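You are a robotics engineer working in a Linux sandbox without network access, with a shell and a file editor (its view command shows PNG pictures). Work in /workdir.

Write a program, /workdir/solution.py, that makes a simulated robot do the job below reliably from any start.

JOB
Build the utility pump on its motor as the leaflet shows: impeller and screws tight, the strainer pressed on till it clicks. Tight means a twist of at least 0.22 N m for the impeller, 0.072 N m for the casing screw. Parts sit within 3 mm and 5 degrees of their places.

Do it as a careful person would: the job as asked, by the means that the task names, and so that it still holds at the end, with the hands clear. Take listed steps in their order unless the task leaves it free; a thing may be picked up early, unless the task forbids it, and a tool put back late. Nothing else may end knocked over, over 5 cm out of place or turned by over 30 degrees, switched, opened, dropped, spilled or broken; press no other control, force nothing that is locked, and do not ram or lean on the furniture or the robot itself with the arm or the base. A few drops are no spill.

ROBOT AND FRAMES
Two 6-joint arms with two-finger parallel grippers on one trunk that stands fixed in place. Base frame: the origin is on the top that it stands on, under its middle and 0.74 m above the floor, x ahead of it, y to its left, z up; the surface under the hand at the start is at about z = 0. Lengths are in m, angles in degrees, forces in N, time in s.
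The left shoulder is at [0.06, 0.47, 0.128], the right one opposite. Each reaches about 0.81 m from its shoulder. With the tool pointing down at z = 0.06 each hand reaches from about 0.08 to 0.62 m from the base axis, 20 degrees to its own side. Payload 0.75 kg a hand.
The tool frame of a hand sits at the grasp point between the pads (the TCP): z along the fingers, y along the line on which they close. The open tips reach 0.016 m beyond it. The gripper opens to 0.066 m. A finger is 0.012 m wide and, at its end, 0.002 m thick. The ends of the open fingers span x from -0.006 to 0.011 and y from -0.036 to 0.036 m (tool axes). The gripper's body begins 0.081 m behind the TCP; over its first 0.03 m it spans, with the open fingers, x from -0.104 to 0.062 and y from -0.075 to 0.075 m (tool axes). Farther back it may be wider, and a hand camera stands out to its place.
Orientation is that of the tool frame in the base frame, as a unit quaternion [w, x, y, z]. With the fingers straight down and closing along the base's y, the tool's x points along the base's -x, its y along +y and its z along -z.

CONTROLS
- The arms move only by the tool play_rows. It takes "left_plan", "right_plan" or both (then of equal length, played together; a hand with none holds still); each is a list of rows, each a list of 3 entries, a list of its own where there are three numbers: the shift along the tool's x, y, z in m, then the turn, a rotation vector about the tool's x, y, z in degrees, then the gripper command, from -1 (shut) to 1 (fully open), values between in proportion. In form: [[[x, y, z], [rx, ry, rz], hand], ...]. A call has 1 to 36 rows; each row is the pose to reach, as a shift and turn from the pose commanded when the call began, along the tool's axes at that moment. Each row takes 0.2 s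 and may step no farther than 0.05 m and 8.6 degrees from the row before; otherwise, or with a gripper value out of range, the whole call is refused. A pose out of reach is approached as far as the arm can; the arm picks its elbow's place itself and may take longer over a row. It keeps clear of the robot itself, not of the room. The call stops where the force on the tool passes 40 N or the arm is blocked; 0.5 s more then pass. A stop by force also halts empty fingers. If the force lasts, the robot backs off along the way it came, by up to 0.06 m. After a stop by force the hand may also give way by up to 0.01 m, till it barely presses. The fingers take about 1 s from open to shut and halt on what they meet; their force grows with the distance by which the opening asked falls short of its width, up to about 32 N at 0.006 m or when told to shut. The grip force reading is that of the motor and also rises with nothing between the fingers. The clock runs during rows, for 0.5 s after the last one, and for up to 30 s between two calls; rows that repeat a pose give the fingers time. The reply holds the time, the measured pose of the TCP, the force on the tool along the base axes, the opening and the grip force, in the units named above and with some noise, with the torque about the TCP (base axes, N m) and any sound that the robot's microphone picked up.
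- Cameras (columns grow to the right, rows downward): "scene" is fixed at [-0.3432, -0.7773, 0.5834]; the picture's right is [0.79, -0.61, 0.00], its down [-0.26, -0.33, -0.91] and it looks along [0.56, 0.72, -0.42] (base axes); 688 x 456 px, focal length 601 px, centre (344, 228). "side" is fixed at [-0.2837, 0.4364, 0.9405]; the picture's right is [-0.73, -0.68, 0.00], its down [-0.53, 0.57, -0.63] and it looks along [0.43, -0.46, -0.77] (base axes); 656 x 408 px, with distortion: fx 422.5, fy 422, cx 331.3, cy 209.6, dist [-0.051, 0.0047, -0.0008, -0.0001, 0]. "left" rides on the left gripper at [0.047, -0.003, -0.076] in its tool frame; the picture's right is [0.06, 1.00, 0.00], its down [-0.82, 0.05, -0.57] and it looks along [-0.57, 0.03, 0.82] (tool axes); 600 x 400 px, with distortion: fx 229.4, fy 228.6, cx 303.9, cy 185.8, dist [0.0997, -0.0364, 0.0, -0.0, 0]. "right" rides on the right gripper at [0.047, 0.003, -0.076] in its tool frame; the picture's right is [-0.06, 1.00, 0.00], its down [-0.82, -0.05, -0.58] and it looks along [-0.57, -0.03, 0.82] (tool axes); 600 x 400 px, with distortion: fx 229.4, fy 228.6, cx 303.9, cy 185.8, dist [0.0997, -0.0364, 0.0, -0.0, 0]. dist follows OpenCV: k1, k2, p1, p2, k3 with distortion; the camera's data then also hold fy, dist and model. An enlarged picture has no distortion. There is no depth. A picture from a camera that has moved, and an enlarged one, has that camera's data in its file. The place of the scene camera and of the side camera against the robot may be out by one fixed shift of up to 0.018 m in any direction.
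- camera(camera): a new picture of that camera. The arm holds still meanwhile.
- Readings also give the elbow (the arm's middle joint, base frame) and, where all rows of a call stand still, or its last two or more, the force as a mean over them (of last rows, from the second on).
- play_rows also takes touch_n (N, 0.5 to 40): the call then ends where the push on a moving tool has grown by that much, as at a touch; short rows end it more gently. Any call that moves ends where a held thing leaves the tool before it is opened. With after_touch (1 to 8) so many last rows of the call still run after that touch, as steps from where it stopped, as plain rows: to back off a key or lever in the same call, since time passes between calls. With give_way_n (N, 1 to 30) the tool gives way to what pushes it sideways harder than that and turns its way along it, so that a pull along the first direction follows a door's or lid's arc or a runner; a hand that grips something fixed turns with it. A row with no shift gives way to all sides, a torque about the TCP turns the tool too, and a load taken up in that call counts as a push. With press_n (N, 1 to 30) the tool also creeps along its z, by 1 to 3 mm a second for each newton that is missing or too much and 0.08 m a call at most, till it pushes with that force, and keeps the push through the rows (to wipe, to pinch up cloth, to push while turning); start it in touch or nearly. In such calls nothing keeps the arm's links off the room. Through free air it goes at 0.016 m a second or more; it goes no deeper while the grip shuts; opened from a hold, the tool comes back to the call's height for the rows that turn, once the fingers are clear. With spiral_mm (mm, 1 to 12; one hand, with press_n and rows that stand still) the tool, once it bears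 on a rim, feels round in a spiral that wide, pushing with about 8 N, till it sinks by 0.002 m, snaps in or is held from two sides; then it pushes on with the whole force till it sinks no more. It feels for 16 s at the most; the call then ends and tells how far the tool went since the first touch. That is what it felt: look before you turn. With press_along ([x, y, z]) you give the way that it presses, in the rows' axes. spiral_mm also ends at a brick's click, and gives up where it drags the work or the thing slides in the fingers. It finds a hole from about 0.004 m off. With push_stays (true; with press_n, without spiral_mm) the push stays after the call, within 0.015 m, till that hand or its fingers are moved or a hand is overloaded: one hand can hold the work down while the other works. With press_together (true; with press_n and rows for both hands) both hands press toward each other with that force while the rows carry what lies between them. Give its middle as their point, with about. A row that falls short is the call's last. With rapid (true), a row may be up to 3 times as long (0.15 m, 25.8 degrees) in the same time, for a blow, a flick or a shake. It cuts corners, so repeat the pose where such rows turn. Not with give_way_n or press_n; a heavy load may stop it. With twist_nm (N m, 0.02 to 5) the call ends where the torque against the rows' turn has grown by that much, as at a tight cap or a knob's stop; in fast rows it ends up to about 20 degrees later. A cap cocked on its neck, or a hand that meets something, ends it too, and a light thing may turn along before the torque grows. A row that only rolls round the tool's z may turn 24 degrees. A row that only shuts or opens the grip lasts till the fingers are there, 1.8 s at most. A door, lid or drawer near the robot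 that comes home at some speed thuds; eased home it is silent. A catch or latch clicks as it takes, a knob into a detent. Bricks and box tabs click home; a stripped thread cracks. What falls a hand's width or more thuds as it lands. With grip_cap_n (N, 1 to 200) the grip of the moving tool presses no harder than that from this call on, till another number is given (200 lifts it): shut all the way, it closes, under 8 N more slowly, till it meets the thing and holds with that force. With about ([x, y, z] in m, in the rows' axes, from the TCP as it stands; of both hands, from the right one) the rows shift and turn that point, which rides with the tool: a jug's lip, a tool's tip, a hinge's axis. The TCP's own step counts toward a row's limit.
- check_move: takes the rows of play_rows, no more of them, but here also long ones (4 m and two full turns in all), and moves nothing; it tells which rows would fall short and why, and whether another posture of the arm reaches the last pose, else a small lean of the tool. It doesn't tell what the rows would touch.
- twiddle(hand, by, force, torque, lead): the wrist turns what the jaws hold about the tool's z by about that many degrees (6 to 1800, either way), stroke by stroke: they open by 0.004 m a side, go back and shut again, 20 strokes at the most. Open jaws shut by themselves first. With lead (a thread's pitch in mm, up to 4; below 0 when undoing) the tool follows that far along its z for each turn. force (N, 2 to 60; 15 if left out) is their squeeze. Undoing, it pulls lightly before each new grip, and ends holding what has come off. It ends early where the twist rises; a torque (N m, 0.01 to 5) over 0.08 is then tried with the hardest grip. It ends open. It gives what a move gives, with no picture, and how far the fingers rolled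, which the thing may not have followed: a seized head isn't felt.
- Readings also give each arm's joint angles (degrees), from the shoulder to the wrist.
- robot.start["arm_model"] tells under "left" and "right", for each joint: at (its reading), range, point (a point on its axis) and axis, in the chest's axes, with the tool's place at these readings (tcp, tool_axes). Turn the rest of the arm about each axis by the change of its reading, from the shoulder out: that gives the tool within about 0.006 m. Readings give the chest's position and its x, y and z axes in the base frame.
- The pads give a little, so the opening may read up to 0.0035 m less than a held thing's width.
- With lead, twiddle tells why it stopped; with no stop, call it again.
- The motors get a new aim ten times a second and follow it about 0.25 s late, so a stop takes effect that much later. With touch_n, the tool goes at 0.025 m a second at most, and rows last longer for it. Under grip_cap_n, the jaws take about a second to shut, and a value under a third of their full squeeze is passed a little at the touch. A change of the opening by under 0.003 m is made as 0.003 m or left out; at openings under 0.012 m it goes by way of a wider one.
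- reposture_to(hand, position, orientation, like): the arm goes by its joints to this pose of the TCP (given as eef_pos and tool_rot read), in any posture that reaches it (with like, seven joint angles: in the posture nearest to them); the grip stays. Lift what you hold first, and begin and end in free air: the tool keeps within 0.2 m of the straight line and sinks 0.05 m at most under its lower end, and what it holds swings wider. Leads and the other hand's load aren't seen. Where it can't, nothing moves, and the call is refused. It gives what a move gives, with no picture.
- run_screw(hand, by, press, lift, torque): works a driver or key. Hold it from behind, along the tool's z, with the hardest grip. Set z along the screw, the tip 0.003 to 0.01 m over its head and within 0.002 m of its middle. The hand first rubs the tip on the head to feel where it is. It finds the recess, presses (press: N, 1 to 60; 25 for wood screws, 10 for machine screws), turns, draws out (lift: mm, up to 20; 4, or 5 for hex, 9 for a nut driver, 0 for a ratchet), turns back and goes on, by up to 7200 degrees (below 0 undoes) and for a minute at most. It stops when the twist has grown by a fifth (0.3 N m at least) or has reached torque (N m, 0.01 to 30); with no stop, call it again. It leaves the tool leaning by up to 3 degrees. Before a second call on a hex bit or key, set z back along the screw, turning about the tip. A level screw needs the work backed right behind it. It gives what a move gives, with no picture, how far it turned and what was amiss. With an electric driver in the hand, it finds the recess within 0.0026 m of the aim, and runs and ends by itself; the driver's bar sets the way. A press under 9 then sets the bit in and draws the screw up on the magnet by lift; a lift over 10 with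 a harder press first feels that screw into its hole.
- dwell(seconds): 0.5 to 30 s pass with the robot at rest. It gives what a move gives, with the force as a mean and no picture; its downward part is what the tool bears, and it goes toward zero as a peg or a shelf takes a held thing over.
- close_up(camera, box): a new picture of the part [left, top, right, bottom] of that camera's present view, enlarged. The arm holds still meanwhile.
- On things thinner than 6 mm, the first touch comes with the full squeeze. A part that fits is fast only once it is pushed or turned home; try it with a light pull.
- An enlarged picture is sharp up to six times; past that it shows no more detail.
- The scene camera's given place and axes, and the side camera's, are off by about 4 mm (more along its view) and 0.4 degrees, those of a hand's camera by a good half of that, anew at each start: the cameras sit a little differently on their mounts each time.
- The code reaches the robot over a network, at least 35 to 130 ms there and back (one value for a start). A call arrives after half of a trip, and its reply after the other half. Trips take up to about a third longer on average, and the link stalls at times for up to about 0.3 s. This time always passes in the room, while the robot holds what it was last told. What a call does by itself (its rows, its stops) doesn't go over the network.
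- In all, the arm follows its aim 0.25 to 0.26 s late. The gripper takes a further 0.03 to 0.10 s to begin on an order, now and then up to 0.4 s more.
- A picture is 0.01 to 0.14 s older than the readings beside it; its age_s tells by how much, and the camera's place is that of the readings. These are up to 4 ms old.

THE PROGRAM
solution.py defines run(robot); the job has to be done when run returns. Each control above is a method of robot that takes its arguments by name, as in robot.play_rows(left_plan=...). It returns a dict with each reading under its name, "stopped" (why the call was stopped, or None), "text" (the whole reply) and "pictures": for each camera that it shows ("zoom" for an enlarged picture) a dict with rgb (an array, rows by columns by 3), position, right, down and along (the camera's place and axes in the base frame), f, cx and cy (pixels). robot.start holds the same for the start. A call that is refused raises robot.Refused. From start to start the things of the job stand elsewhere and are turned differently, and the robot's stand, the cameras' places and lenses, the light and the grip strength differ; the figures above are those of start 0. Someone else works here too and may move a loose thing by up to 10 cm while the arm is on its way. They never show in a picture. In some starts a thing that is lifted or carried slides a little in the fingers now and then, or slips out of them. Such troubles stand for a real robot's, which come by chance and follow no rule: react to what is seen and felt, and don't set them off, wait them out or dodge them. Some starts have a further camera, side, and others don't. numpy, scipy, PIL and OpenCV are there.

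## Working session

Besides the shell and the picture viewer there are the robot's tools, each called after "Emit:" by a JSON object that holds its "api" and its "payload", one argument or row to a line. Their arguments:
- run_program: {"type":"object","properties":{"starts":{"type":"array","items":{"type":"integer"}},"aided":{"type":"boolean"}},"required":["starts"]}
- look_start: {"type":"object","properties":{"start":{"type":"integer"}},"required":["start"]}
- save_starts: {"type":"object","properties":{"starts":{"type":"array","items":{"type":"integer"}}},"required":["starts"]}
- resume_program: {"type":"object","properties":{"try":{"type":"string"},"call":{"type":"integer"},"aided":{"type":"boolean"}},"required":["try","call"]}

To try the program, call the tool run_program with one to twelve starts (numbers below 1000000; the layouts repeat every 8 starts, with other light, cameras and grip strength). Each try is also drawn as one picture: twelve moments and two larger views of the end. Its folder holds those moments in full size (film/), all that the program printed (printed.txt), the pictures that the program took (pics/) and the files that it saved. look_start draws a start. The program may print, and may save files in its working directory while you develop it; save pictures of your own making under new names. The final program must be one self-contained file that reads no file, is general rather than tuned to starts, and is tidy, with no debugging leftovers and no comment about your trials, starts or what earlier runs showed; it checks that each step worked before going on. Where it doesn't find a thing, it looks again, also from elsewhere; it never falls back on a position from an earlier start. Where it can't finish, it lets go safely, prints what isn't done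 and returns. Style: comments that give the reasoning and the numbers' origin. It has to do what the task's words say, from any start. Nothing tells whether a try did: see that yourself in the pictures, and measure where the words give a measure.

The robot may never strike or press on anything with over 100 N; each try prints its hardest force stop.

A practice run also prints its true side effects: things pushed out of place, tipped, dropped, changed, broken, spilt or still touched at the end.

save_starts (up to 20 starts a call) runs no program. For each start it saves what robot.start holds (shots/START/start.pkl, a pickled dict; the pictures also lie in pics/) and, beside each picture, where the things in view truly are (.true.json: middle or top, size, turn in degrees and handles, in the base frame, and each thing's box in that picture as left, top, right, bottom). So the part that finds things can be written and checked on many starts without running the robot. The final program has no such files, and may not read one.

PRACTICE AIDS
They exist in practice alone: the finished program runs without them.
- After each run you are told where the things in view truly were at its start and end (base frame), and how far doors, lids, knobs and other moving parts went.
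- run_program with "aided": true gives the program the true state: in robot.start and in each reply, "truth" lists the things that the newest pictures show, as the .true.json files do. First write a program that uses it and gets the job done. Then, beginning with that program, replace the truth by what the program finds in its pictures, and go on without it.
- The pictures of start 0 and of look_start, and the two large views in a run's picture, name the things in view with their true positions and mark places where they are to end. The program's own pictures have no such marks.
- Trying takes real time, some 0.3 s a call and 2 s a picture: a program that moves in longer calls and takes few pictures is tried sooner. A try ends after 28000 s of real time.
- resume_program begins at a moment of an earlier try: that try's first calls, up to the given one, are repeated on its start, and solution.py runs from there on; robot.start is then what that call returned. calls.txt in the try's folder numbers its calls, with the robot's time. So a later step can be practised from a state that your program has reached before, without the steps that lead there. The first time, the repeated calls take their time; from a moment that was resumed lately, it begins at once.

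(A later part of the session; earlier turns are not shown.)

```bash
cd /workdir; cat src/c_arm.py
```

```text
from b_vision import *  # BUILD-DROP


class Trouble(Exception):
    """A step has not worked, in a way that the caller may be able to put right."""


# ---------------------------------------------------------------------------------------
# Kinematics and calibration
# ---------------------------------------------------------------------------------------

LIVE = [0, 1, 3, 4, 5, 6]  # an arm lists seven joints, but the third has no range
OPENING = 66 * MM
# The next three were measured by comparing the joints' aims with their readings.
FRICTION = np.radians([0.3, 1.2, 0.75, 0.3, 0.4, 0.6])  # how far an aim moves before its joint turns back
SAG = np.radians([0, -3.1, 0, 0, 0, 0])  # per metre that the hand is out from the shoulder
GIVE = np.radians([0.75, 0.185, 0.185, 1.5, 1.5, 1.5])  # per N m
RUN_UP = np.radians([0.9, 1.3, 0.9, 0.7, 1.1, 1.0])  # a little over each joint's friction band
ROLL = np.eye(6)[5]
TIPS = 16 * MM  # how far the finger tips reach beyond the TCP


def hand_pose(position, heading, lean=0.0):
    """Fingers down, leaning forward toward `heading`, which is the way the camera looks."""
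    down = np.diag([-1.0, 1.0, -1.0]) @ spin([0, -np.radians(lean), 0])
    return pose(turn_z(heading)[:3, :3] @ down, position)


class Chain:
    """An arm's kinematics, from the robot's own model. Joint angles are in radians."""

    def __init__(self, start, name):
        model = start["arm_model"][name]
        chest = pose(np.array(start["chest axes"]).T, start["chest position"])
        self.rest = np.radians(model["at"])[LIVE]
        self.limits = np.radians(model["range"])[LIVE]
        self.points = carry(chest, np.array(model["point"])[LIVE])
        self.axes = unit(np.array(model["axis"])[LIVE] @ chest[:3, :3].T)
        axes = Rotation.from_matrix(np.array(model["tool_axes"]).T).as_matrix()
        self.tool = chest @ pose(axes, model["tcp"])
        self.shoulder = self.points[1]

    def walk(self, joints):
        """The tool's pose, and how each joint moves it along and about its own axes."""
        frame, points, axes = np.eye(4), [], []
        for point, axis, angle in zip(self.points, self.axes, joints - self.rest):
            points.append(carry(frame, point))
            axes.append(frame[:3, :3] @ axis)
            turn = spin(axis * angle)
            frame = frame @ pose(turn, point - turn @ point)
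        frame = frame @ self.tool
        sweeps = np.cross(axes, frame[:3, 3] - np.array(points))
        return frame, np.vstack([(sweeps @ frame[:3, :3]).T, (axes @ frame[:3, :3]).T])

    def forward(self, joints):
        return self.walk(joints)[0]

    def solve(self, goal, joints=None):
        """Joint angles for a pose, near the given ones or else elbow up; None if too far."""
        if joints is None:
            swung = bearing(goal[:3, 3] - self.shoulder) - bearing(self.tool[:3, 3] - self.shoulder)
            joints = self.rest + np.radians([wrap(swung) * self.axes[0, 2], 0, 0, 0, 0, 0])
            frame, moves = self.walk(joints)
            joints[5] += np.radians(bearing(goal[:3, 0] @ frame[:3, :3])) * moves[5, 5]
            joints[5] = wrap(joints[5], 2 * np.pi)
        for _ in range(20):
            frame, moves = self.walk(joints)
            miss = gap(frame, goal)
            if np.abs(miss).max() < 1e-6:
                return joints
            step = np.linalg.solve(moves.T @ moves + 1e-6 * np.eye(6), moves.T @ miss)
            joints = joints + step * min(1, 0.4 / np.abs(step).max())
        return None

    def room(self, joints):
        """Degrees left to the nearest joint limit. The elbow is straight at 11 degrees.
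        Near there its friction reads as a force that stops the arm, so 28 counts as its limit."""
        if joints is None:
            return -180.0
        left = np.degrees(np.r_[joints - self.limits[:, 0], self.limits[:, 1] - joints])
        return float(min(left.min(), np.degrees(joints[2]) - 28))


class Calibration:
    """A Kalman filter for what the readings leave out.

    Each arm has 18 errors: its base (6), its joints' zeros (6) and its camera's mount (6).
    The last four values are the motor's place and turn. The motor is fixed and upright, so
    every picture of it is a measurement, and both arms come to share one frame.
    """

    def __init__(self):
        # The spreads are those that the robot's description gives for these errors.
        arm = np.r_[[4 * MM] * 3, np.radians([0.5] * 3), np.radians([1, 1.5, 1.5, 3, 3, 4]),
                    2 * MM, 2 * MM, 4 * MM, np.radians([0.3] * 3)]
        self.values = np.zeros(40)
        self.doubt = np.diag(np.r_[arm, arm, 1.0, 1.0, 1e-6, 1.0] ** 2)

    def motor(self, values=None):
        x, y, z, turn = (self.values if values is None else values)[36:]
        return pose(spin(UP * turn), (x, y, z))

    def place_motor(self, place):
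        self.values[36:] = *place[:3, 3], np.radians(bearing(place[:3, 0]))
        self.doubt[36:], self.doubt[:, 36:] = 0, 0
        self.doubt[36:, 36:] = np.diag([0.02, 0.02, 1e-6, 0.1]) ** 2

    def loosen(self, first, degrees):
        """Lets an arm's joint zeros drift, as they do with posture and load."""
        joints = np.arange(first + 6, first + 12)
        self.doubt[joints, joints] += np.radians(degrees) ** 2

    def update(self, predict, seen, first, floor):
        """Takes in a fit that `predict(values)` should have foreseen, unless it is so far
        off that it must be a false one. `floor` is the error that no fit gets below."""
        noise = np.linalg.inv(seen.weight) + np.diag(floor ** 2)
        values = self.values
        for _ in range(3):
            foreseen = predict(values)
            slopes = np.zeros((6, 40))
            for index in (*range(first, first + 18), 36, 37, 39):
                slopes[:, index] = gap(foreseen, predict(values + 1e-5 * np.eye(40)[index])) / 1e-5
            surprise = gap(foreseen, seen.place) + slopes @ (values - self.values)
            scatter = np.linalg.inv(slopes @ self.doubt @ slopes.T + noise)
            gain = self.doubt @ slopes.T @ scatter
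            values = self.values + gain @ surprise
        log("calibration", first, "surprise %.1f" % (surprise @ scatter @ surprise), surprise[:3] / MM, np.degrees(surprise[3:]))  # BUILD-DROP
        if surprise @ scatter @ surprise > 60:
            return False
        self.values, self.doubt = values, self.doubt - gain @ slopes @ self.doubt
        return True


# ---------------------------------------------------------------------------------------
# An arm with its hand and camera
# ---------------------------------------------------------------------------------------

def finger_shape(opening):
    """The edges of both fingers near their tips, as triangulated from the hand cameras."""
    edges = np.array([[(8.8, 0, 16), (-0.8, -0.15, 15.7)],
                      [(-1.6, 0, 14.7), (-19.6, 5.0, -33.6)],
                      [(8.7, 1.9, 15), (13.5, 14.05, -10.6)]]) + (0, opening / MM / 2, 0)
    return Shape(lines=np.r_[edges, edges * (1, -1, 1)])


# What a finger hides from its own camera (mm, y from the pad), drawn a little too large.
FINGER_COVER = np.array([(9, 0, 16), (-1, 0, 16), (-27, 7, -55), (-60, 20, -90), (-60, 200, -90),
                         (15.5, 200, -20), (15.5, 18.5, -20), (9, 2, 16)])


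class Arm:
    """Poses given to an arm are true ones; it turns them into what its readings would be."""

    def __init__(self, robot, name, calibration):
        self.robot, self.name, self.calibration = robot, name, calibration
        self.first = 0 if name == "left" else 18
        self.chain = Chain(robot.start, name)
        self.lens = robot.start["pictures"][name]
        self.given_mount = inverse(self.chain.tool) @ Picture(self.lens).frame
        self.grip, self.clicked = 1.0, False
        self.note(robot.start)
        # The robot doesn't tell where it aims, so that is kept here, in joint angles.
        # It is only a guess (`adrift`) at the start and after a stop.
        self.aim, self.adrift = self.joints.copy(), True
        self.trim = np.zeros(6)  # what landings have shown to be missing from lead()
        self.clockwise = ROLL * np.sign(self.chain.walk(self.joints)[1][5, 5])  # the arms are mirrored

    # ----- where it is

    def note(self, reply):
        self.reply = reply
        w, x, y, z = reply[self.name + "_tool_rot"]
        read = pose(Rotation.from_quat([x, y, z, w]).as_matrix(), reply[self.name + "_eef_pos"])
        listed = np.radians(reply[self.name + "_joint angles"])[LIVE]
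        solved = self.chain.solve(read, listed)  # finer than the listed 0.1 degrees
        self.joints = listed if solved is None else solved
        self.opening = reply[self.name + "_grip_width"]
        self.force = np.array(reply.get(self.name + "_mean force", reply[self.name + "_ft_force"]))
        self.twist = float(-np.array(reply[self.name + "_torque"]) @ read[:3, 2])  # against a clockwise turn
        self.torque = np.array(reply[self.name + "_torque"])  # BUILD-DROP

    def errors(self, values=None):
        own = (self.calibration.values if values is None else values)[self.first:self.first + 18]
        base = nudge(shift(*self.chain.shoulder), own[:6]) @ shift(*-self.chain.shoulder)
        return base, own[6:12], nudge(self.given_mount, own[12:])

    def tool_at(self, joints, values=None):
        base, zeros, _ = self.errors(values)
        return base @ self.chain.forward(joints + zeros)

    def camera_at(self, joints, values=None):
        return self.tool_at(joints, values) @ self.errors(values)[2]

    @property
    def tool(self):
        return self.tool_at(self.joints)

    @property
    def mount(self):
        return self.errors()[2]

    def joints_for(self, goal, near=None):
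        base, zeros, _ = self.errors()
        solved = self.chain.solve(inverse(base) @ goal, None if near is None else near + zeros)
        return None if solved is None else solved - zeros

    def room(self, goal):
        return self.chain.room(self.joints_for(goal))

    def inward(self, place):
        return unit((self.chain.shoulder - place[:3, 3]) * (1, 1, 0))

    def outward(self, point):
        """The heading from the shoulder to a point, at which the wrist isn't rolled."""
        return bearing(point - self.chain.shoulder)

    def within_reach(self, goal):
        """A waypoint, drawn in toward the shoulder as far as the arm needs."""
        for drawn in np.arange(0, 0.2, 0.01):
            nearer = shift(*self.inward(goal) * drawn) @ goal
            if self.room(nearer) > 3:
                return nearer
        return goal

    # ----- what to aim at

    def shifting(self, joints, step):
        """The joints' change that shifts the tool by a step, to first order."""
        frame, moves = self.chain.walk(joints + self.errors()[1])
        return np.linalg.solve(moves, np.r_[step @ frame[:3, :3], 0, 0, 0])

    def run_up(self, joints):
        """The last of each joint's way in a landing: 12 mm down, and enough to take up its friction."""
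        sinking = self.shifting(joints, -12 * MM * UP)
        return np.where(sinking < np.radians(-0.1), -1, 1) * np.maximum(np.abs(sinking), RUN_UP)

    def lead(self, joints, moving=None):
        """How far the aim has to be ahead of the joints, against their sag and, if they are
        `moving` by a step (as in a landing, if none is given), their friction."""
        moving = self.run_up(joints) if moving is None else moving
        out = np.linalg.norm((self.chain.forward(joints)[:3, 3] - self.chain.shoulder)[:2])
        return self.trim + SAG * out + FRICTION / 2 * np.clip(moving / np.radians(0.25), -1, 1)

    def strain(self, joints, force):
        """How much farther it has to be ahead for the finger tips to push down so hard."""
        frame, moves = self.chain.walk(joints + self.errors()[1])
        down = -frame[2, :3] * force
        return GIVE * (moves.T @ np.r_[down, np.cross((0, 0, TIPS), down)])

    # ----- moving

    def rows(self, aims, grip):
        start = self.chain.forward(self.aim)
        steps = [gap(start, self.chain.forward(aim)) for aim in aims]
        return [[step[:3].tolist(), np.degrees(step[3:]).tolist(), grip] for step in steps]

    def play(self, aims, opening=None, **options):
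        """Runs through a list of aims, with more rows put in wherever a step is too long.
        Tells whether it got to the end without a stop."""
        if opening is not None:
            self.grip = float(np.clip(2 * opening / OPENING - 1, -1, 1))
        path, last = [], self.aim
        for aim in aims:
            step = gap(self.chain.forward(last), self.chain.forward(aim))
            most = 23.5 if np.array_equal(aim[:5], last[:5]) else 7.8  # a pure roll may be faster
            count = int(max(np.linalg.norm(step[:3]) / 0.042, np.degrees(np.linalg.norm(step[3:])) / most)) + 1
            path += [last + (aim - last) * (i + 1) / count for i in range(count)]
            last = aim
        for first in range(0, len(path), 36):
            piece = path[first:first + 36]
            try:
                self.note(self.robot.play_rows(**{self.name + "_plan": self.rows(piece, self.grip)}, **options))
            except self.robot.Refused as refusal:
                raise Trouble(f"a move of the {self.name} arm was refused: {refusal}")
            self.aim = piece[-1]
            self.clicked = self.clicked or "click" in self.reply["text"]
            keep_move(self, piece)  # BUILD-DROP
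            if self.reply["stopped"] or np.abs(self.aim - self.joints).max() > np.radians(8):
                log("STOPPED", np.degrees(self.aim - self.joints), self.force)  # BUILD-DROP
                # After a stop, or a pose that it could not reach, the robot aims where it is.
                self.aim, self.adrift = self.joints.copy(), True
                return False
        return True

    def must_play(self, aims, opening=None):
        if not self.play(aims, opening):
            raise Trouble(f"the {self.name} arm was stopped on its way")

    def anchor(self):
        """Sets the robot's aim to a known one that holds the hand where it is."""
        self.trim = np.zeros(6)
        aim = self.joints + self.lead(self.joints, 0.0)
        place = self.chain.forward(aim)
        x, y, z, w = Rotation.from_matrix(place[:3, :3]).as_quat()
        try:
            self.note(self.robot.reposture_to(
                hand=self.name, position=place[:3, 3].tolist(), orientation=[w, x, y, z],
                like=list(self.reply[self.name + "_joint angles"])))
        except self.robot.Refused:
            log("anchor refused")  # BUILD-DROP
            return  # landings will trim the difference away
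        self.aim, self.adrift = (self.joints.copy(), True) if self.reply["stopped"] else (aim, False)

    def would_reach(self, path):
        """Asks the robot whether it would meet itself, or its mast, along a path."""
        picked = path[::-1][::len(path) // 36 + 1][::-1]
        rows = self.rows([joints + self.lead(joints, 0.0) for joints in picked], self.grip)
        try:
            return "fall short" not in self.robot.check_move(**{self.name + "_plan": rows})["text"]
        except self.robot.Refused:
            return False

    def line(self, goal, start):
        """Joint angles along the straight way to a pose, or None if that leaves the reach."""
        end = self.joints_for(goal)
        if self.chain.room(end) < 0:
            return None
        origin, path = self.tool_at(start)[:3, 3], []
        count = int(max(np.linalg.norm(goal[:3, 3] - origin) / 0.036, np.degrees(abs(end - start)[5]) / 14,
                        np.degrees(np.linalg.norm(gap(self.tool_at(start), goal)[3:])) / 7)) + 1
        for share in np.arange(1, count + 1) / count:
            between = start + (end - start) * share
            here = pose(self.tool_at(between)[:3, :3], origin + (goal[:3, 3] - origin) * share)
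            path.append(self.joints_for(here, between))
            if self.chain.room(path[-1]) < min(-4, self.chain.room(start) - 2):
                return None
        return path

    def follow(self, path, opening=None):
        """Goes through a list of joint angles, to within some millimetres."""
        steps = np.diff([self.joints] + path, axis=0)
        aims = [joints + self.lead(joints, step) for joints, step in zip(path, steps)]
        self.must_play(aims + aims[-1:], opening)

    def land(self, goal, point=(0, 0, 0), within=0.5 * MM):
        """Brings a point of the hand over its place in `goal` despite the joints' friction.

        Friction holds each joint up to 0.6 degrees short of its aim, but alike each time
        if it comes from the same side. So the hand comes in from above, the way it will go
        on, and does so again with the aim moved by what it missed.
        """
        joints = self.joints_for(goal)
        if self.chain.room(joints) < 0:
            raise Trouble(f"the {self.name} arm can't reach {goal[:3, 3].round(2)}")
        run_up = self.run_up(joints)
        # The robot re-solves its joints only for a change of about 1 mm; a roll forces it to.
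        roll = ROLL * np.radians(3)
        for attempt in range(6):
            aim = joints + self.lead(joints)
            self.must_play([aim - run_up * a - roll * b for a, b in
                            ((1, 1), (1, 1), (0.35, 0.75), (0.17, 0.5), (0.06, 0.25), (0, 0))])
            miss = carry(self.tool, point) - carry(goal, point)
            turn = np.degrees(np.linalg.norm(gap(goal, self.tool)[3:]))
            log("  land", miss / MM, "%.2f" % turn, np.degrees(self.trim), self.force)  # BUILD-DROP
            if np.hypot(*miss[:2]) < within * (1 + 0.15 * attempt) and abs(miss[2]) < max(1.5 * MM, within) and turn < 0.8:
                return
            self.trim = self.trim + (joints - self.joints) * (1.0 if np.linalg.norm(miss) > 1.5 * MM else 0.6)
            if np.abs(self.trim).max() > np.radians(3.5):  # more than sag and friction explain
                self.adrift = True
                raise Trouble(f"something holds the {self.name} hand back")

    def sink(self, depth, pace=3 * MM, **options):
        """Moves the aim straight down (or up) from where it is."""
        count = int(abs(depth) / pace) + 1
        aims = [self.aim]
        for _ in range(count):
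            aims.append(aims[-1] + self.shifting(self.joints + aims[-1] - self.aim, -UP * depth / count))
        return self.play(aims[1:], **options)

    def sink_to(self, height, point=(0, 0, 0)):
        """Lowers a point of the hand to a height, in free air. The last bit is read first."""
        for short in (1.5 * MM, 0, 0):
            left = carry(self.tool, point)[2] - height
            if left > 0.7 * MM + short and not self.sink(left - short, 5 * MM):
                raise Trouble(f"the {self.name} hand met something on its way down")

    def rise(self, height, pace=12 * MM):
        """Goes straight up, as far as it can. The first row takes off any strain and takes
        up the joints' friction; left to itself, the hand would swerve by some 5 mm."""
        path = [self.joints]
        count = int(height / pace) + 1
        for _ in range(count):
            step = self.shifting(path[-1], UP * height / count)
            if self.chain.room(path[-1] + step) < min(0, self.chain.room(path[-1])):
                # At the end of its reach the hand can only rise by coming in as well.
                step = self.shifting(path[-1], (UP + self.inward(self.tool)) * height / count)
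            path.append(path[-1] + step)
        return self.play([joints + self.lead(joints, self.shifting(joints, 10 * MM * UP)) for joints in path])

    def centre(self, target, point, within):
        """Edges a point of the hand to a target, where there is no room for a landing."""
        for _ in range(5):
            miss = target - carry(self.tool, point)
            if np.all(np.abs(miss) < within):
                break
            aim = self.aim + self.shifting(self.joints, miss)
            self.must_play([aim + ROLL * np.radians(3.5), aim, aim])

    def roll(self, degrees, pace=23.0, opening=None, **options):
        """Rolls the wrist clockwise, as seen from above, after the fingers have moved."""
        count = int(abs(degrees) / pace) + 1
        shares = np.arange(1 if opening is None else 0, count + 1) / count
        return self.play([self.aim + self.clockwise * np.radians(degrees * share) for share in shares], opening, **options)

    def open_to(self, opening, **options):
        self.play([self.aim] * 2, opening, **options)

    # ----- looking

    def view(self, target, distance, heading, lean=0.0, tilt=12.0):
        """The hand's pose from which the camera sees a point past the finger tips. It is
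        `tilt` degrees from the camera's axis toward the tool's; the tips are at 8."""
        result = hand_pose((0, 0, 0), heading, lean)
        sight = result[:3, :3] @ self.mount[:3, :3] @ spin([np.radians(tilt), 0, 0])[:, 2]
        result[:3, 3] = target - sight * distance - result[:3, :3] @ self.mount[:3, 3]
        return result

    def snap(self, target=None, size=None):
        """An enlarged picture that takes in `size` metres round a point, or the whole view."""
        height, width = np.shape(self.lens["rgb"])[:2]
        box = [0, 0, width, height]
        if target is not None:
            here = carry(inverse(self.camera_at(self.joints)), target)
            flat = here[:2] / max(here[2], 0.02)
            k1, k2 = self.lens.get("dist", (0, 0))[:2]
            bent = flat * (1 + k1 * min(flat @ flat, 2) + k2 * min(flat @ flat, 2) ** 2)
            half = np.array([1.5, 1]) * np.clip(self.lens["f"] * size / 2 / max(here[2], 0.02), height / 12, height / 2)
            middle = np.clip((self.lens["cx"], self.lens["cy"]) + self.lens["f"] * bent, half, (width, height) - half)
            box = np.rint(np.r_[middle - half, middle + half]).astype(int).tolist()
        picture = Picture(self.robot.close_up(camera=self.name, box=box)["pictures"]["zoom"])
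        picture.joints = self.joints
        picture.frame = self.camera_at(picture.joints)
        self.mask_fingers(picture)
        keep_picture(self, picture)  # BUILD-DROP
        return picture

    def mask_fingers(self, picture):
        picture.masked[:] = 0
        for side in (1, -1):
            corners = (FINGER_COVER * MM + (0, self.opening / 2, 0)) * (1, side, 1)
            pixels = picture.pixel(carry(inverse(self.mount), corners))
            cv2.fillPoly(picture.masked, [np.rint(pixels).astype(np.int32)], 1)
        margin = 2 * int(2 + picture.f / 200) + 1
        picture.masked = cv2.dilate(picture.masked, np.ones((margin, margin), np.uint8))
```

```bash
cd /workdir; cat src/d_parts.py src/e_find.py src/f_cell.py src/g_hands.py
```

```text
from c_arm import *  # BUILD-DROP


# ---------------------------------------------------------------------------------------
# The parts, in mm. Their sizes were measured by fitting these shapes to close pictures
# taken from several sides. Each frame has its origin in the middle of the part's foot.
# ---------------------------------------------------------------------------------------

def round_shape(circles, tubes=(), sides=()):
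    """A shape about one axis, from (z, radius), (inner, outer, bottom, top) and (radius, bottom, top)."""
    return Shape(tubes=[(0, 0, *row) for row in tubes], circles=[(0, 0, *row) for row in circles],
                 sides=[(0, 0, *row) for row in sides])


def block_shape(length, width, top):
    corners = [(length / 2 * a, width / 2 * b) for a, b in ((1, 1), (-1, 1), (-1, -1), (1, -1))]
    rims = [((*corners[i - 1], z), (*corners[i], z)) for i in range(4) for z in (0, top)]
    return Shape(boxes=[(-length / 2, length / 2, -width / 2, width / 2, 0, top)],
                 lines=rims + [((*corner, 0), (*corner, top)) for corner in corners])


# The motor's origin is on top of its flange, with x toward the back ear. The ears aren't
# evenly spaced, so the casing fits in one way only.
FLANGE_HEIGHT = 100 * MM
EARS = [polar(60, degrees)[:2] for degrees in (0, 125, -125)]
SHAFT_TOP = 27.5 * MM
MOTOR_EARS = Shape(tubes=[(*ear, 0, 7.1, -14, 0) for ear in EARS] + [(0, 0, 0, 54.5, -14.2, 0)],
                   circles=[(*ear, z, r) for ear in EARS for z, r in ((-0.1, 7.1), (-0.6, 2.7))],
                   sides=[(*ear, 7.1, -14, 0) for ear in EARS])
MOTOR = MOTOR_EARS + round_shape(
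    [(0, 54.45), (-14.2, 54.45), (8.95, 39.35), (8.95, 41.4), (27.5, 3), (1.9, 15.35), (1.9, 12.05)],
    [(39.35, 43.5, 0, 6), (39.35, 41.4, 0, 8.95), (0, 4, 0, 27.5), (12.05, 15.35, 0, 1.9)],
    [(4, 1, 20), (54.45, -14.2, 0)])


class Part:
    """A loose part. `outline` is what shows from straight above, at height `top`. `face`
    is a ring (radius, z) on the part whose colour, against the bench's, `tint` must accept."""

    def __init__(self, name, shape, radius, top, outline, face, tint, rests=0.0, turns=(0,), bulk=None, height=None):
        self.name, self.shape, self.outline, self.tint, self.turns = name, shape, outline, tint, turns
        self.radius, self.top, self.rests = radius * MM, top * MM, rests * MM
        self.bulk, self.height = (bulk or radius) * MM, (height or top) * MM
        self.face = np.array([polar(face[0], degrees, face[1]) for degrees in range(0, 360, 10)]) * MM
        self.around = np.array([polar(radius * 1.2 + 12, degrees, -rests) for degrees in range(0, 360, 10)]) * MM

    def contrast(self, picture, place):
        """How much brighter, redder and yellower than the bench it is, in log units."""
        own, bench = picture.colour(place, self.face), picture.colour(place, self.around)
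        if own is None or bench is None:
            return None
        red, green, blue = own - bench
        return green, red - green, green - blue

    def looks_right(self, picture, place):
        contrast = self.contrast(picture, place)
        return contrast is not None and self.tint(*contrast)


def rings(*radii):
    return round_shape([(0, radius) for radius in radii])


def vanes(z):
    """The top edges of the impeller's eight vanes, from their bearings at six radii."""
    radii = (10.2, 13.25, 16.3, 19.35, 22.4, 26.5)
    edges = ((12.2, 19.6, 27.7, 36.2, 44.9, 56.7), (-6.8, 5.0, 15.9, 26.3, 36.5, 49.9))
    return Shape(lines=[[polar(radii[i], edge[i] + turn, z) for i in (piece, piece + 1)]
                        for turn in range(0, 360, 45) for edge in edges for piece in range(5)])


SEAT = Part("seal seat", round_shape([(10, 10.83), (10, 5.33), (9.2, 4.5), (0.3, 11)],
                                     [(4.5, 11, 0, 9.2), (5.33, 10.83, 0, 10)], [(11, 1, 9)]),
            11, 10, rings(11, 5), (8, 10), lambda bright, red, yellow: bright > 0.1 and abs(red) < 0.2)
SEAL = Part("shaft seal", round_shape([(11, 9.39), (11, 5.22), (10.2, 4.38), (0.3, 9.5)],
                                      [(4.38, 9.5, 0, 10.2), (5.22, 9.39, 0, 11)], [(9.5, 1, 10)]),
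            9.5, 11, rings(9.5), (7.3, 11), lambda bright, red, yellow: bright < -0.3 and abs(red) < 0.25)
IMPELLER = Part("impeller", vanes(10.85) + round_shape([(0, 28), (1.75, 28), (11.25, 7.5), (11.25, 4.3)],
                                                       [(0, 28, 0, 1.75), (4.3, 7.5, 0, 11.7), (22, 23, 0, 8)]),
                28, 10.85, vanes(0), (17, 6), lambda bright, red, yellow: yellow > 0.05 and red < 0.25,
                turns=range(0, 45, 5), height=12)
GASKET = Part("gasket", round_shape([(z, r) for z in (0, 3.6) for r in (43.4, 49)], [(43.4, 49, 0, 3.6)]),
              49, 3, rings(43.4, 49), (46.2, 3), lambda bright, red, yellow: red > 0.3, rests=14)
# The two rails that the gasket lies on, in the gasket's frame.
RAILS = Shape(lines=[((-54.6, y, 0), (54.6, y, 0)) for y in (-29.7, -22, 22, 29.7)])
CASING_EARS = Shape(tubes=[(*ear, 0, 7.4, 0, 35.2) for ear in EARS] + [(0, 0, 0, 50, 0, 35.6)],
                    circles=[(*ear, z, r) for ear in EARS for z, r in ((35.2, 7.4), (35.2, 2.84), (0, 7.4))],
                    sides=[(*ear, 7.4, 0, 35.2) for ear in EARS])
OUTLET = Shape(tubes=[(*polar(r, -55)[:2], 0, 14, 6, 33) for r in (52, 62, 72)])
CASING = Part("casing", CASING_EARS + OUTLET + round_shape(
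    [(35.3, 50), (0, 50), (49.5, 13.9), (49.5, 18.8), (35.7, 18.8)], [(13.9, 18.8, 35.6, 49.5)],
    [(50, 0, 35.6), (18.8, 35.6, 49.5)]),
    50, 35.6, rings(50), (35, 35.6), lambda bright, red, yellow: bright < -0.3 and abs(red) < 0.25,
    bulk=80, height=50)
STRAINER = Part("strainer", round_shape([(0, 26), (24, 25.1), (22.5, 26), (7, 26)],
                                        [(0, 26, 0, 22.5), (0, 25.1, 0, 24)], [(26, 0, 22.5)]),
                26, 24, rings(25.5), (15, 24), lambda bright, red, yellow: abs(red) < 0.15 and abs(yellow) < 0.15)
# A screw's origin is under its head. The head's wall is 2.8 mm high, the shank 45 mm long.
SHANK = 45 * MM
SCREW = Part("screw", round_shape([(0, 4.5), (2.8, 4.5), (4.1, 3.6), (4.1, 2.88), (-44.7, 2.53)],
                                  [(0, 2.53, -45, 0), (0, 4.5, 0, 2.8), (0, 3.6, 2.8, 4.1)], [(2.53, -44, 0), (4.5, 0, 2.8)]),
             4.5, 4.1, rings(4.5), (3.2, 4.1), lambda *_: True)
# The top of one of the casing's ears, with the chamfer that leads into its hole.
EAR_TOP = round_shape([(0, 7.5), (0, 3.8), (-0.9, 2.88)], [(3.8, 7.5, -35, 0), (2.88, 7.5, -35, -0.9)], [(7.5, -30, 0)])
HOLDER_HOLES = [shift(x * MM, 0, 4 * MM + SHANK) for x in (-40, 0, 40)]
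HOLDER = Part("screw holder", block_shape(125, 40, 24) + Shape(circles=[(x, 0, 24, 3) for x in (-40, 0, 40)]),
              62, 24, block_shape(125, 40, 0.01), (14, 24), lambda bright, red, yellow: abs(red) < 0.2,
              turns=range(0, 180, 5))


def handle_ring(z, half):
    """A section of the driver's handle: a superellipse of power 2.7, a little wider along y."""
    turns = np.radians(np.arange(7.5, 370, 15))
    circle = np.c_[np.cos(turns), np.sin(turns)]
    points = np.c_[half * np.sign(circle) * np.abs(circle) ** (2 / 2.71) * (0.939, 1), z + 0 * turns]
    return Shape(lines=np.stack([points[:-1], points[1:]], 1))


# The driver's origin is its tip. Its handle shows where the colours meet and at its collar,
# its bit as a four-pointed star whose blades lie square to the handle's flats.
STAR = [polar(1.0 if corner % 2 else 2.65, 45 * corner, 1.3) for corner in range(9)]
DRIVER = Part("driver", handle_ring(89.25, 16.83) + handle_ring(57.1, 13.15) + handle_ring(48.07, 14.02)
              + Shape(lines=list(zip(STAR, STAR[1:])))
              + round_shape([(15.4, 3)], [(0, 15.6, 70, 88), (0, 14.5, 89.5, 93), (0, 11, 93, 97), (0, 13.6, 63, 70),
                                          (0, 12, 50, 63), (0, 13, 46.5, 47.5), (0, 2.9, 12, 44)], [(3, 4, 42)]),
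              17, 90, handle_ring(0, 17), (8, 96), lambda bright, red, yellow: yellow > 0.45,
              rests=5, turns=range(0, 180, 10), bulk=17, height=99)
STAND = Part("driver's stand", block_shape(60, 60, 36) + round_shape([(36, 3.74)]), 42, 36, block_shape(60, 60, 0.01),
             (24, 36), lambda bright, red, yellow: abs(red) < 0.2, turns=range(0, 90, 5))
MOTOR_TOP = Part("motor", MOTOR, 54.5, 4, rings(54.5, 40.4), (28, 0), lambda *_: True, rests=100)
from d_parts import *  # BUILD-DROP


# ---------------------------------------------------------------------------------------
# Finding things on the bench
# ---------------------------------------------------------------------------------------

BENCH_LOW, BENCH_HIGH = (-0.22, -0.62), (0.56, 0.62)  # a little more than the arms reach


def candidates(overhead, part, keep=3):
    """Where a picture, turned to look straight down, has the part's outline and colour."""
    eye, height = overhead.frame[:3, 3], part.rests + part.top
    guesses = [inverse(overhead.frame) @ shift(*eye[:2], height) @ turn_z(turn) for turn in part.turns]
    found = []
    for value, guess, ray in slide_search(overhead, part.outline, guesses, np.inf, keep=12):
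        place = pose(guess[:3, :3], ray * (eye[2] - height)) @ shift(z=-part.top)
        if value > 0.12 and part.looks_right(overhead, place):
            place = overhead.frame @ place
            if all(np.linalg.norm(place[:3, 3] - other[:3, 3]) > part.radius for _, other in found):
                found.append((value, place))
    return found[:keep]
from e_find import *  # BUILD-DROP


# ---------------------------------------------------------------------------------------
# The work place: what is where, and how to get about in it
# ---------------------------------------------------------------------------------------

def hand_points(opening):
    """Points on the hand's hull in the tool's frame. The body is the box that the robot's
    description gives; the fingers are (z, least x, most x, y beyond the pad)."""
    points = [(x, side * (opening / MM / 2 + y), z) for side in (1, -1)
              for z, low, high, out in ((16, -1, 9, 2), (-10, -11, 14, 14), (-30, -19, 17, 38), (-55, -25, 20, 42))
              for x in (low, high) for y in (0, out)]
    points += [(x, y, z) for x in (-104, -62, -20, 20, 62) for y in (-75, -38, 0, 38, 75) for z in (-81, -130)]
    return np.array(points) * MM


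class Cell:
    def __init__(self, robot):
        self.robot = robot
        self.calibration = Calibration()
        self.arms = [Arm(robot, name, self.calibration) for name in ("left", "right")]
        self.homes = {arm.name: arm.tool for arm in self.arms}
        self.places = {}  # part: its pose on the bench, as last seen
        self.built = []  # (shape, its pose in the motor's frame)
        self.loads = {}  # arm's name: (part, its pose in the tool's frame)
        self.built_top = SHAFT_TOP

    @property
    def motor(self):
        return self.calibration.motor()

    # ----- getting about

    def obstacles(self, without=()):
        """What stands on the bench, as upright cylinders (x, y, radius, top)."""
        rows = []
        if MOTOR_TOP in self.places and MOTOR_TOP not in without:
            # The motor with what is built on it, the jig's blocks, and its plate.
            rows += [(*self.motor[:2, 3], radius, top) for radius, top in
                     ((0.07, FLANGE_HEIGHT + self.built_top), (0.09, 0.055), (0.125, 0.014))]
        for part, place in self.places.items():
            if part is HOLDER and part not in without:
                rows += [(*(place @ hole)[:2, 3], 0.028, 0.056) for hole in HOLDER_HOLES]
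            elif part not in (MOTOR_TOP, *without):
                rows.append((*place[:2, 3], part.bulk, part.rests + part.height))
        return np.reshape(rows, (-1, 4))

    def clearance(self, arm, poses, opening=None, without=()):
        """The least distance from the hand and its load to anything on the bench."""
        points = hand_points(arm.opening if opening is None else opening)
        if arm.name in self.loads:
            part, held = self.loads[arm.name]
            points = np.r_[points, carry(held, [polar(part.bulk, degrees) for degrees in range(0, 360, 30)])]
        points = np.concatenate([carry(place, points) for place in poses])
        rows = self.obstacles(without)
        beside = np.linalg.norm(points[:, None, :2] - rows[:, :2], axis=2) - rows[:, 2]
        return float(np.min(np.maximum(beside, points[:, 2:] - rows[:, 3]), initial=1.0))

    def route(self, arm, goal, without=()):
        """The lowest way to a pose, straight or up, across and down, that keeps 15 mm from
        everything (or as much as its ends do) and on which the robot doesn't meet itself."""
        start = arm.tool
        ends = [min(self.clearance(arm, [end], without=without) - 2 * MM, 15 * MM) for end in (start, goal)]

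        def lifted(end, height):
            return arm.within_reach(shift(z=max(0, height - end[2, 3])) @ end)

        ways = [([goal], [max(ends)])]
        for height in np.arange(min(start[2, 3], goal[2, 3]) + 0.02, 0.33, 0.025):
            ways.append(([lifted(start, height), lifted(goal, height), goal], [ends[0], 15 * MM, ends[1]]))
        # The mast stands at the origin, so a detour ahead of it may be the only way.
        for ahead in (0.16, 0.24):
            corner = arm.within_reach(pose(goal[:3, :3], (ahead, (start[1, 3] + goal[1, 3]) / 2, 0.24)))
            ways.append(([lifted(start, 0.24), corner, lifted(goal, 0.24), goal],
                         [ends[0], 15 * MM, 15 * MM, ends[1]]))
        asked = 0
        for corners, needs in ways:
            path = [arm.joints]
            for corner, needed in zip(corners, needs):
                leg = arm.line(corner, path[-1])
                if leg is None or (len(leg) > 1 and self.clearance(
                        arm, [arm.tool_at(joints) for joints in leg], without=without) < needed):
                    break
                path += leg
            else:
                # Low ways that differ by a little would all meet the robot alike.
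                asked += 1
                if (asked == 1 or asked % 3 == 0 or len(corners) > 3) and arm.would_reach(path[1:]):
                    return corners
        return None

    def travel(self, arm, goals, grip=None, without=()):
        """Goes to the first of several poses that can be reached, and tells which it was."""
        for index, goal in enumerate(goals):
            if arm.room(goal) < 2 or self.clearance(arm, [goal], without=without) < 5 * MM:
                continue
            way = self.route(arm, goal, without)
            if way:
                arm.go(*way, grip=grip)
                return index
        raise Trouble(f"the {arm.name} arm finds no clear way")

    def outward(self, arm, point):
        """The heading from an arm's shoulder to a point, at which its wrist isn't rolled."""
        return bearing(point - arm.chain.shoulder)

    # ----- calibrating

    def read_fingers(self, arm):
        """Measures how the camera sits on the hand from where the finger tips show."""
        picture = arm.snap(carry(arm.tool, (0, 0, 5 * MM)), 0.065)
        picture.masked[:] = 0
        shape = finger_shape(arm.opening)
        seen = spot(picture, shape, inverse(arm.mount), 8 * MM, (4 * MM,) * 3 + (0.3,) * 3,
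                    scales=np.arange(0.9, 1.11, 0.02), level=False)
        show(picture, [(shape, seen.place)], "fingers %.2f" % seen.score)  # BUILD-DROP
        floor = np.r_[[0.3 * MM] * 3, np.radians([1.0] * 3)]
        return seen.score > 0.55 and self.calibration.update(
            lambda values: inverse(arm.errors(values)[2]), seen, arm.first, floor)

    def screens(self, arm, picture):
        """What may hide the motor in a picture: the parts on it, and the hand's load."""
        hiders = [(shape, self.motor @ place) for shape, place in self.built]
        if arm.name in self.loads:
            part, held = self.loads[arm.name]
            hiders.append((part.shape, arm.tool_at(picture.joints) @ held))
        return [(shape, inverse(picture.frame) @ place) for shape, place in hiders]

    def read_motor(self, arm, reach=8 * MM, drift=0.05, picture=None):
        """Takes a picture of the motor and corrects the calibration by it."""
        picture = picture or arm.snap(self.motor[:3, 3], 0.125)
        screens = self.screens(arm, picture)
        rough = reach > 10 * MM
        seen = spot(picture, MOTOR, inverse(picture.frame) @ self.motor, reach,
                    (0.02,) * 3 + (5, 5, 8) if rough else (0.004,) * 3 + (1, 1, 1.5),
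                    (-8, -4, 0, 4, 8) if rough else (0,),
                    np.arange(0.92, 1.09, 0.02) if rough else (0.99, 1, 1.01), screens, level=False)
        show(picture, [(MOTOR, seen.place, screens)], "motor %.2f %d" % (seen.score, seen.count))  # BUILD-DROP
        if seen.score < 0.4 or seen.count < 100:
            return False
        self.calibration.loosen(arm.first, drift)
        good = self.calibration.update(
            lambda values: inverse(arm.camera_at(picture.joints, values)) @ self.calibration.motor(values),
            seen, arm.first, np.r_[[0.15 * MM] * 3, np.radians([0.35, 0.35, 0.15])])
        picture.frame = arm.camera_at(picture.joints)
        return good

    def motor_turn(self, picture, place):
        """Turns a fit of the motor's rings until its ears lie on edges."""
        field = cv2.GaussianBlur(picture.edge_field(1.2), (0, 0), 1.5)
        sums = []
        for turn in range(0, 360, 2):
            _, pixels, normals, _ = picture.outline(MOTOR_EARS, place @ turn_z(turn), 3)
            columns, rows = np.rint(pixels).astype(int).T
            doubled = np.c_[normals[:, 0] ** 2 - normals[:, 1] ** 2, 2 * normals.prod(1)]
            sums.append(np.sum(field[rows, columns] * doubled) / (len(pixels) + 20))
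        return place @ turn_z(2 * np.argmax(sums))

    def find_motor(self, arm):
        """Looks along the middle of the bench until the motor shows with all its ears."""
        rings_only = round_shape([(0, 54.45), (8.95, 39.35), (8.95, 41.4), (1.9, 15.35), (1.9, 12.05)])
        for x, y in ((0.16, 0.05), (0.24, 0.1), (0.14, -0.06), (0.14, 0.18), (0.28, -0.04)):
            target = np.array([x, y, FLANGE_HEIGHT])
            heading = self.outward(arm, target)
            self.travel(arm, [arm.view(target, 0.29, heading, 0, 18)])
            for _, rough in candidates(arm.snap().overhead(1 * MM, BENCH_LOW, BENCH_HIGH), MOTOR_TOP, 2):
                if np.linalg.norm(rough[:3, 3] - target) > 0.2:
                    continue
                self.travel(arm, [arm.view(rough[:3, 3], far, heading, 0, 20) for far in (0.29, 0.27)])
                picture = arm.snap(rough[:3, 3], 0.17)
                wide = (0.02,) * 3 + (5, 5, 0.1)
                seen = spot(picture, rings_only, inverse(picture.frame) @ rough, 0.04, wide,
                            scales=np.arange(0.92, 1.09, 0.02), level=False)
                seen = fit(picture, MOTOR, self.motor_turn(picture, seen.place), wide[:5] + (3,))
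                show(picture, [(MOTOR, seen.place)], "find motor %.2f" % seen.score)  # BUILD-DROP
                if seen.score > 0.45:
                    self.calibration.place_motor(picture.frame @ seen.place)
                    self.calibration.values[38] = FLANGE_HEIGHT
                    self.places[MOTOR_TOP] = self.motor
                    if self.read_motor(arm, 0.03, picture=picture):
                        return
        raise Trouble("the motor is nowhere to be seen")

    def calibrate(self, arm):
        """Views the motor from postures unlike enough to tell the joints' errors apart."""
        good = 0
        for distance, turn, lean in ((0.26, 0, 0), (0.24, -60, 0), (0.2, -30, 20), (0.24, 0, 30), (0.2, 30, 20),
                                     (0.24, 60, 0), (0.18, 0, 5), (0.24, 30, 0), (0.24, -30, 0), (0.28, 0, 15)):
            middle = self.motor[:3, 3]
            heading = self.outward(arm, middle) + turn
            try:
                self.travel(arm, [arm.view(middle, distance, heading, lean + more, 17) for more in (0, 10, 20)])
            except Trouble:
                continue
            good += self.read_motor(arm, 0.03 if good < 3 else 0.012)
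            if good == 7:
                break
        log(arm.name, "errors", self.calibration.values[arm.first:arm.first + 18] * np.r_[[1e3] * 3, [57.3] * 9, [1e3] * 3, [57.3] * 3], "motor", self.calibration.values[36:] * [1e3, 1e3, 1e3, 57.3])  # BUILD-DROP
        if good < 4:
            raise Trouble(f"the {arm.name} hand's camera can't make out the motor")
from f_cell import *  # BUILD-DROP


# ---------------------------------------------------------------------------------------
# Taking and placing
# ---------------------------------------------------------------------------------------

PAD = np.array([3.5, 0, 12]) * MM  # the middle of the pads' last 8 mm, in the tool's frame
TIP_CORNERS = np.array([(8.8, 0, 16), (-0.8, 0, 15.7)]) * MM
HEADINGS = sorted(range(-135, 136, 15), key=abs)


def grip_pose(point, heading, lean, pad=PAD):
    """The hand with its pads on the upright line through a point, and its tips at its height."""
    result = hand_pose((0, 0, 0), heading, lean)
    result[:3, 3] = point - np.r_[carry(result, pad)[:2], carry(result, TIP_CORNERS)[:, 2].min()]
    return result


def upright(place):
    return shift(*place[:3, 3]) @ turn_z(bearing(place[:3, 0]))


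class Hands(Cell):
    def locate(self, arm, shape, guess, size, reach=10 * MM, spread=(0.005, 0.005, 0.003, 0.5, 0.5, 0.1),
               turns=(0,), screens=(), picture=None, middle=0.0):
        """Fits a shape near its guessed pose in a close picture; the fit's place is in the world."""
        picture = picture or arm.snap(carry(guess, (0, 0, middle)), size)
        screens = [(hider, inverse(picture.frame) @ place) for hider, place in screens]
        seen = spot(picture, shape, inverse(picture.frame) @ guess, reach, spread, turns, (0.98, 1, 1.02), screens)
        show(picture, [(shape, seen.place, screens)], "%.2f %d" % (seen.score, seen.count))  # BUILD-DROP
        seen.place, seen.picture = picture.frame @ seen.place, picture
        log("  locate %.2f %d" % (seen.score, seen.count), gap(guess, seen.place)[:3] / MM, np.degrees(gap(guess, seen.place)[3:]))  # BUILD-DROP
        return seen
```

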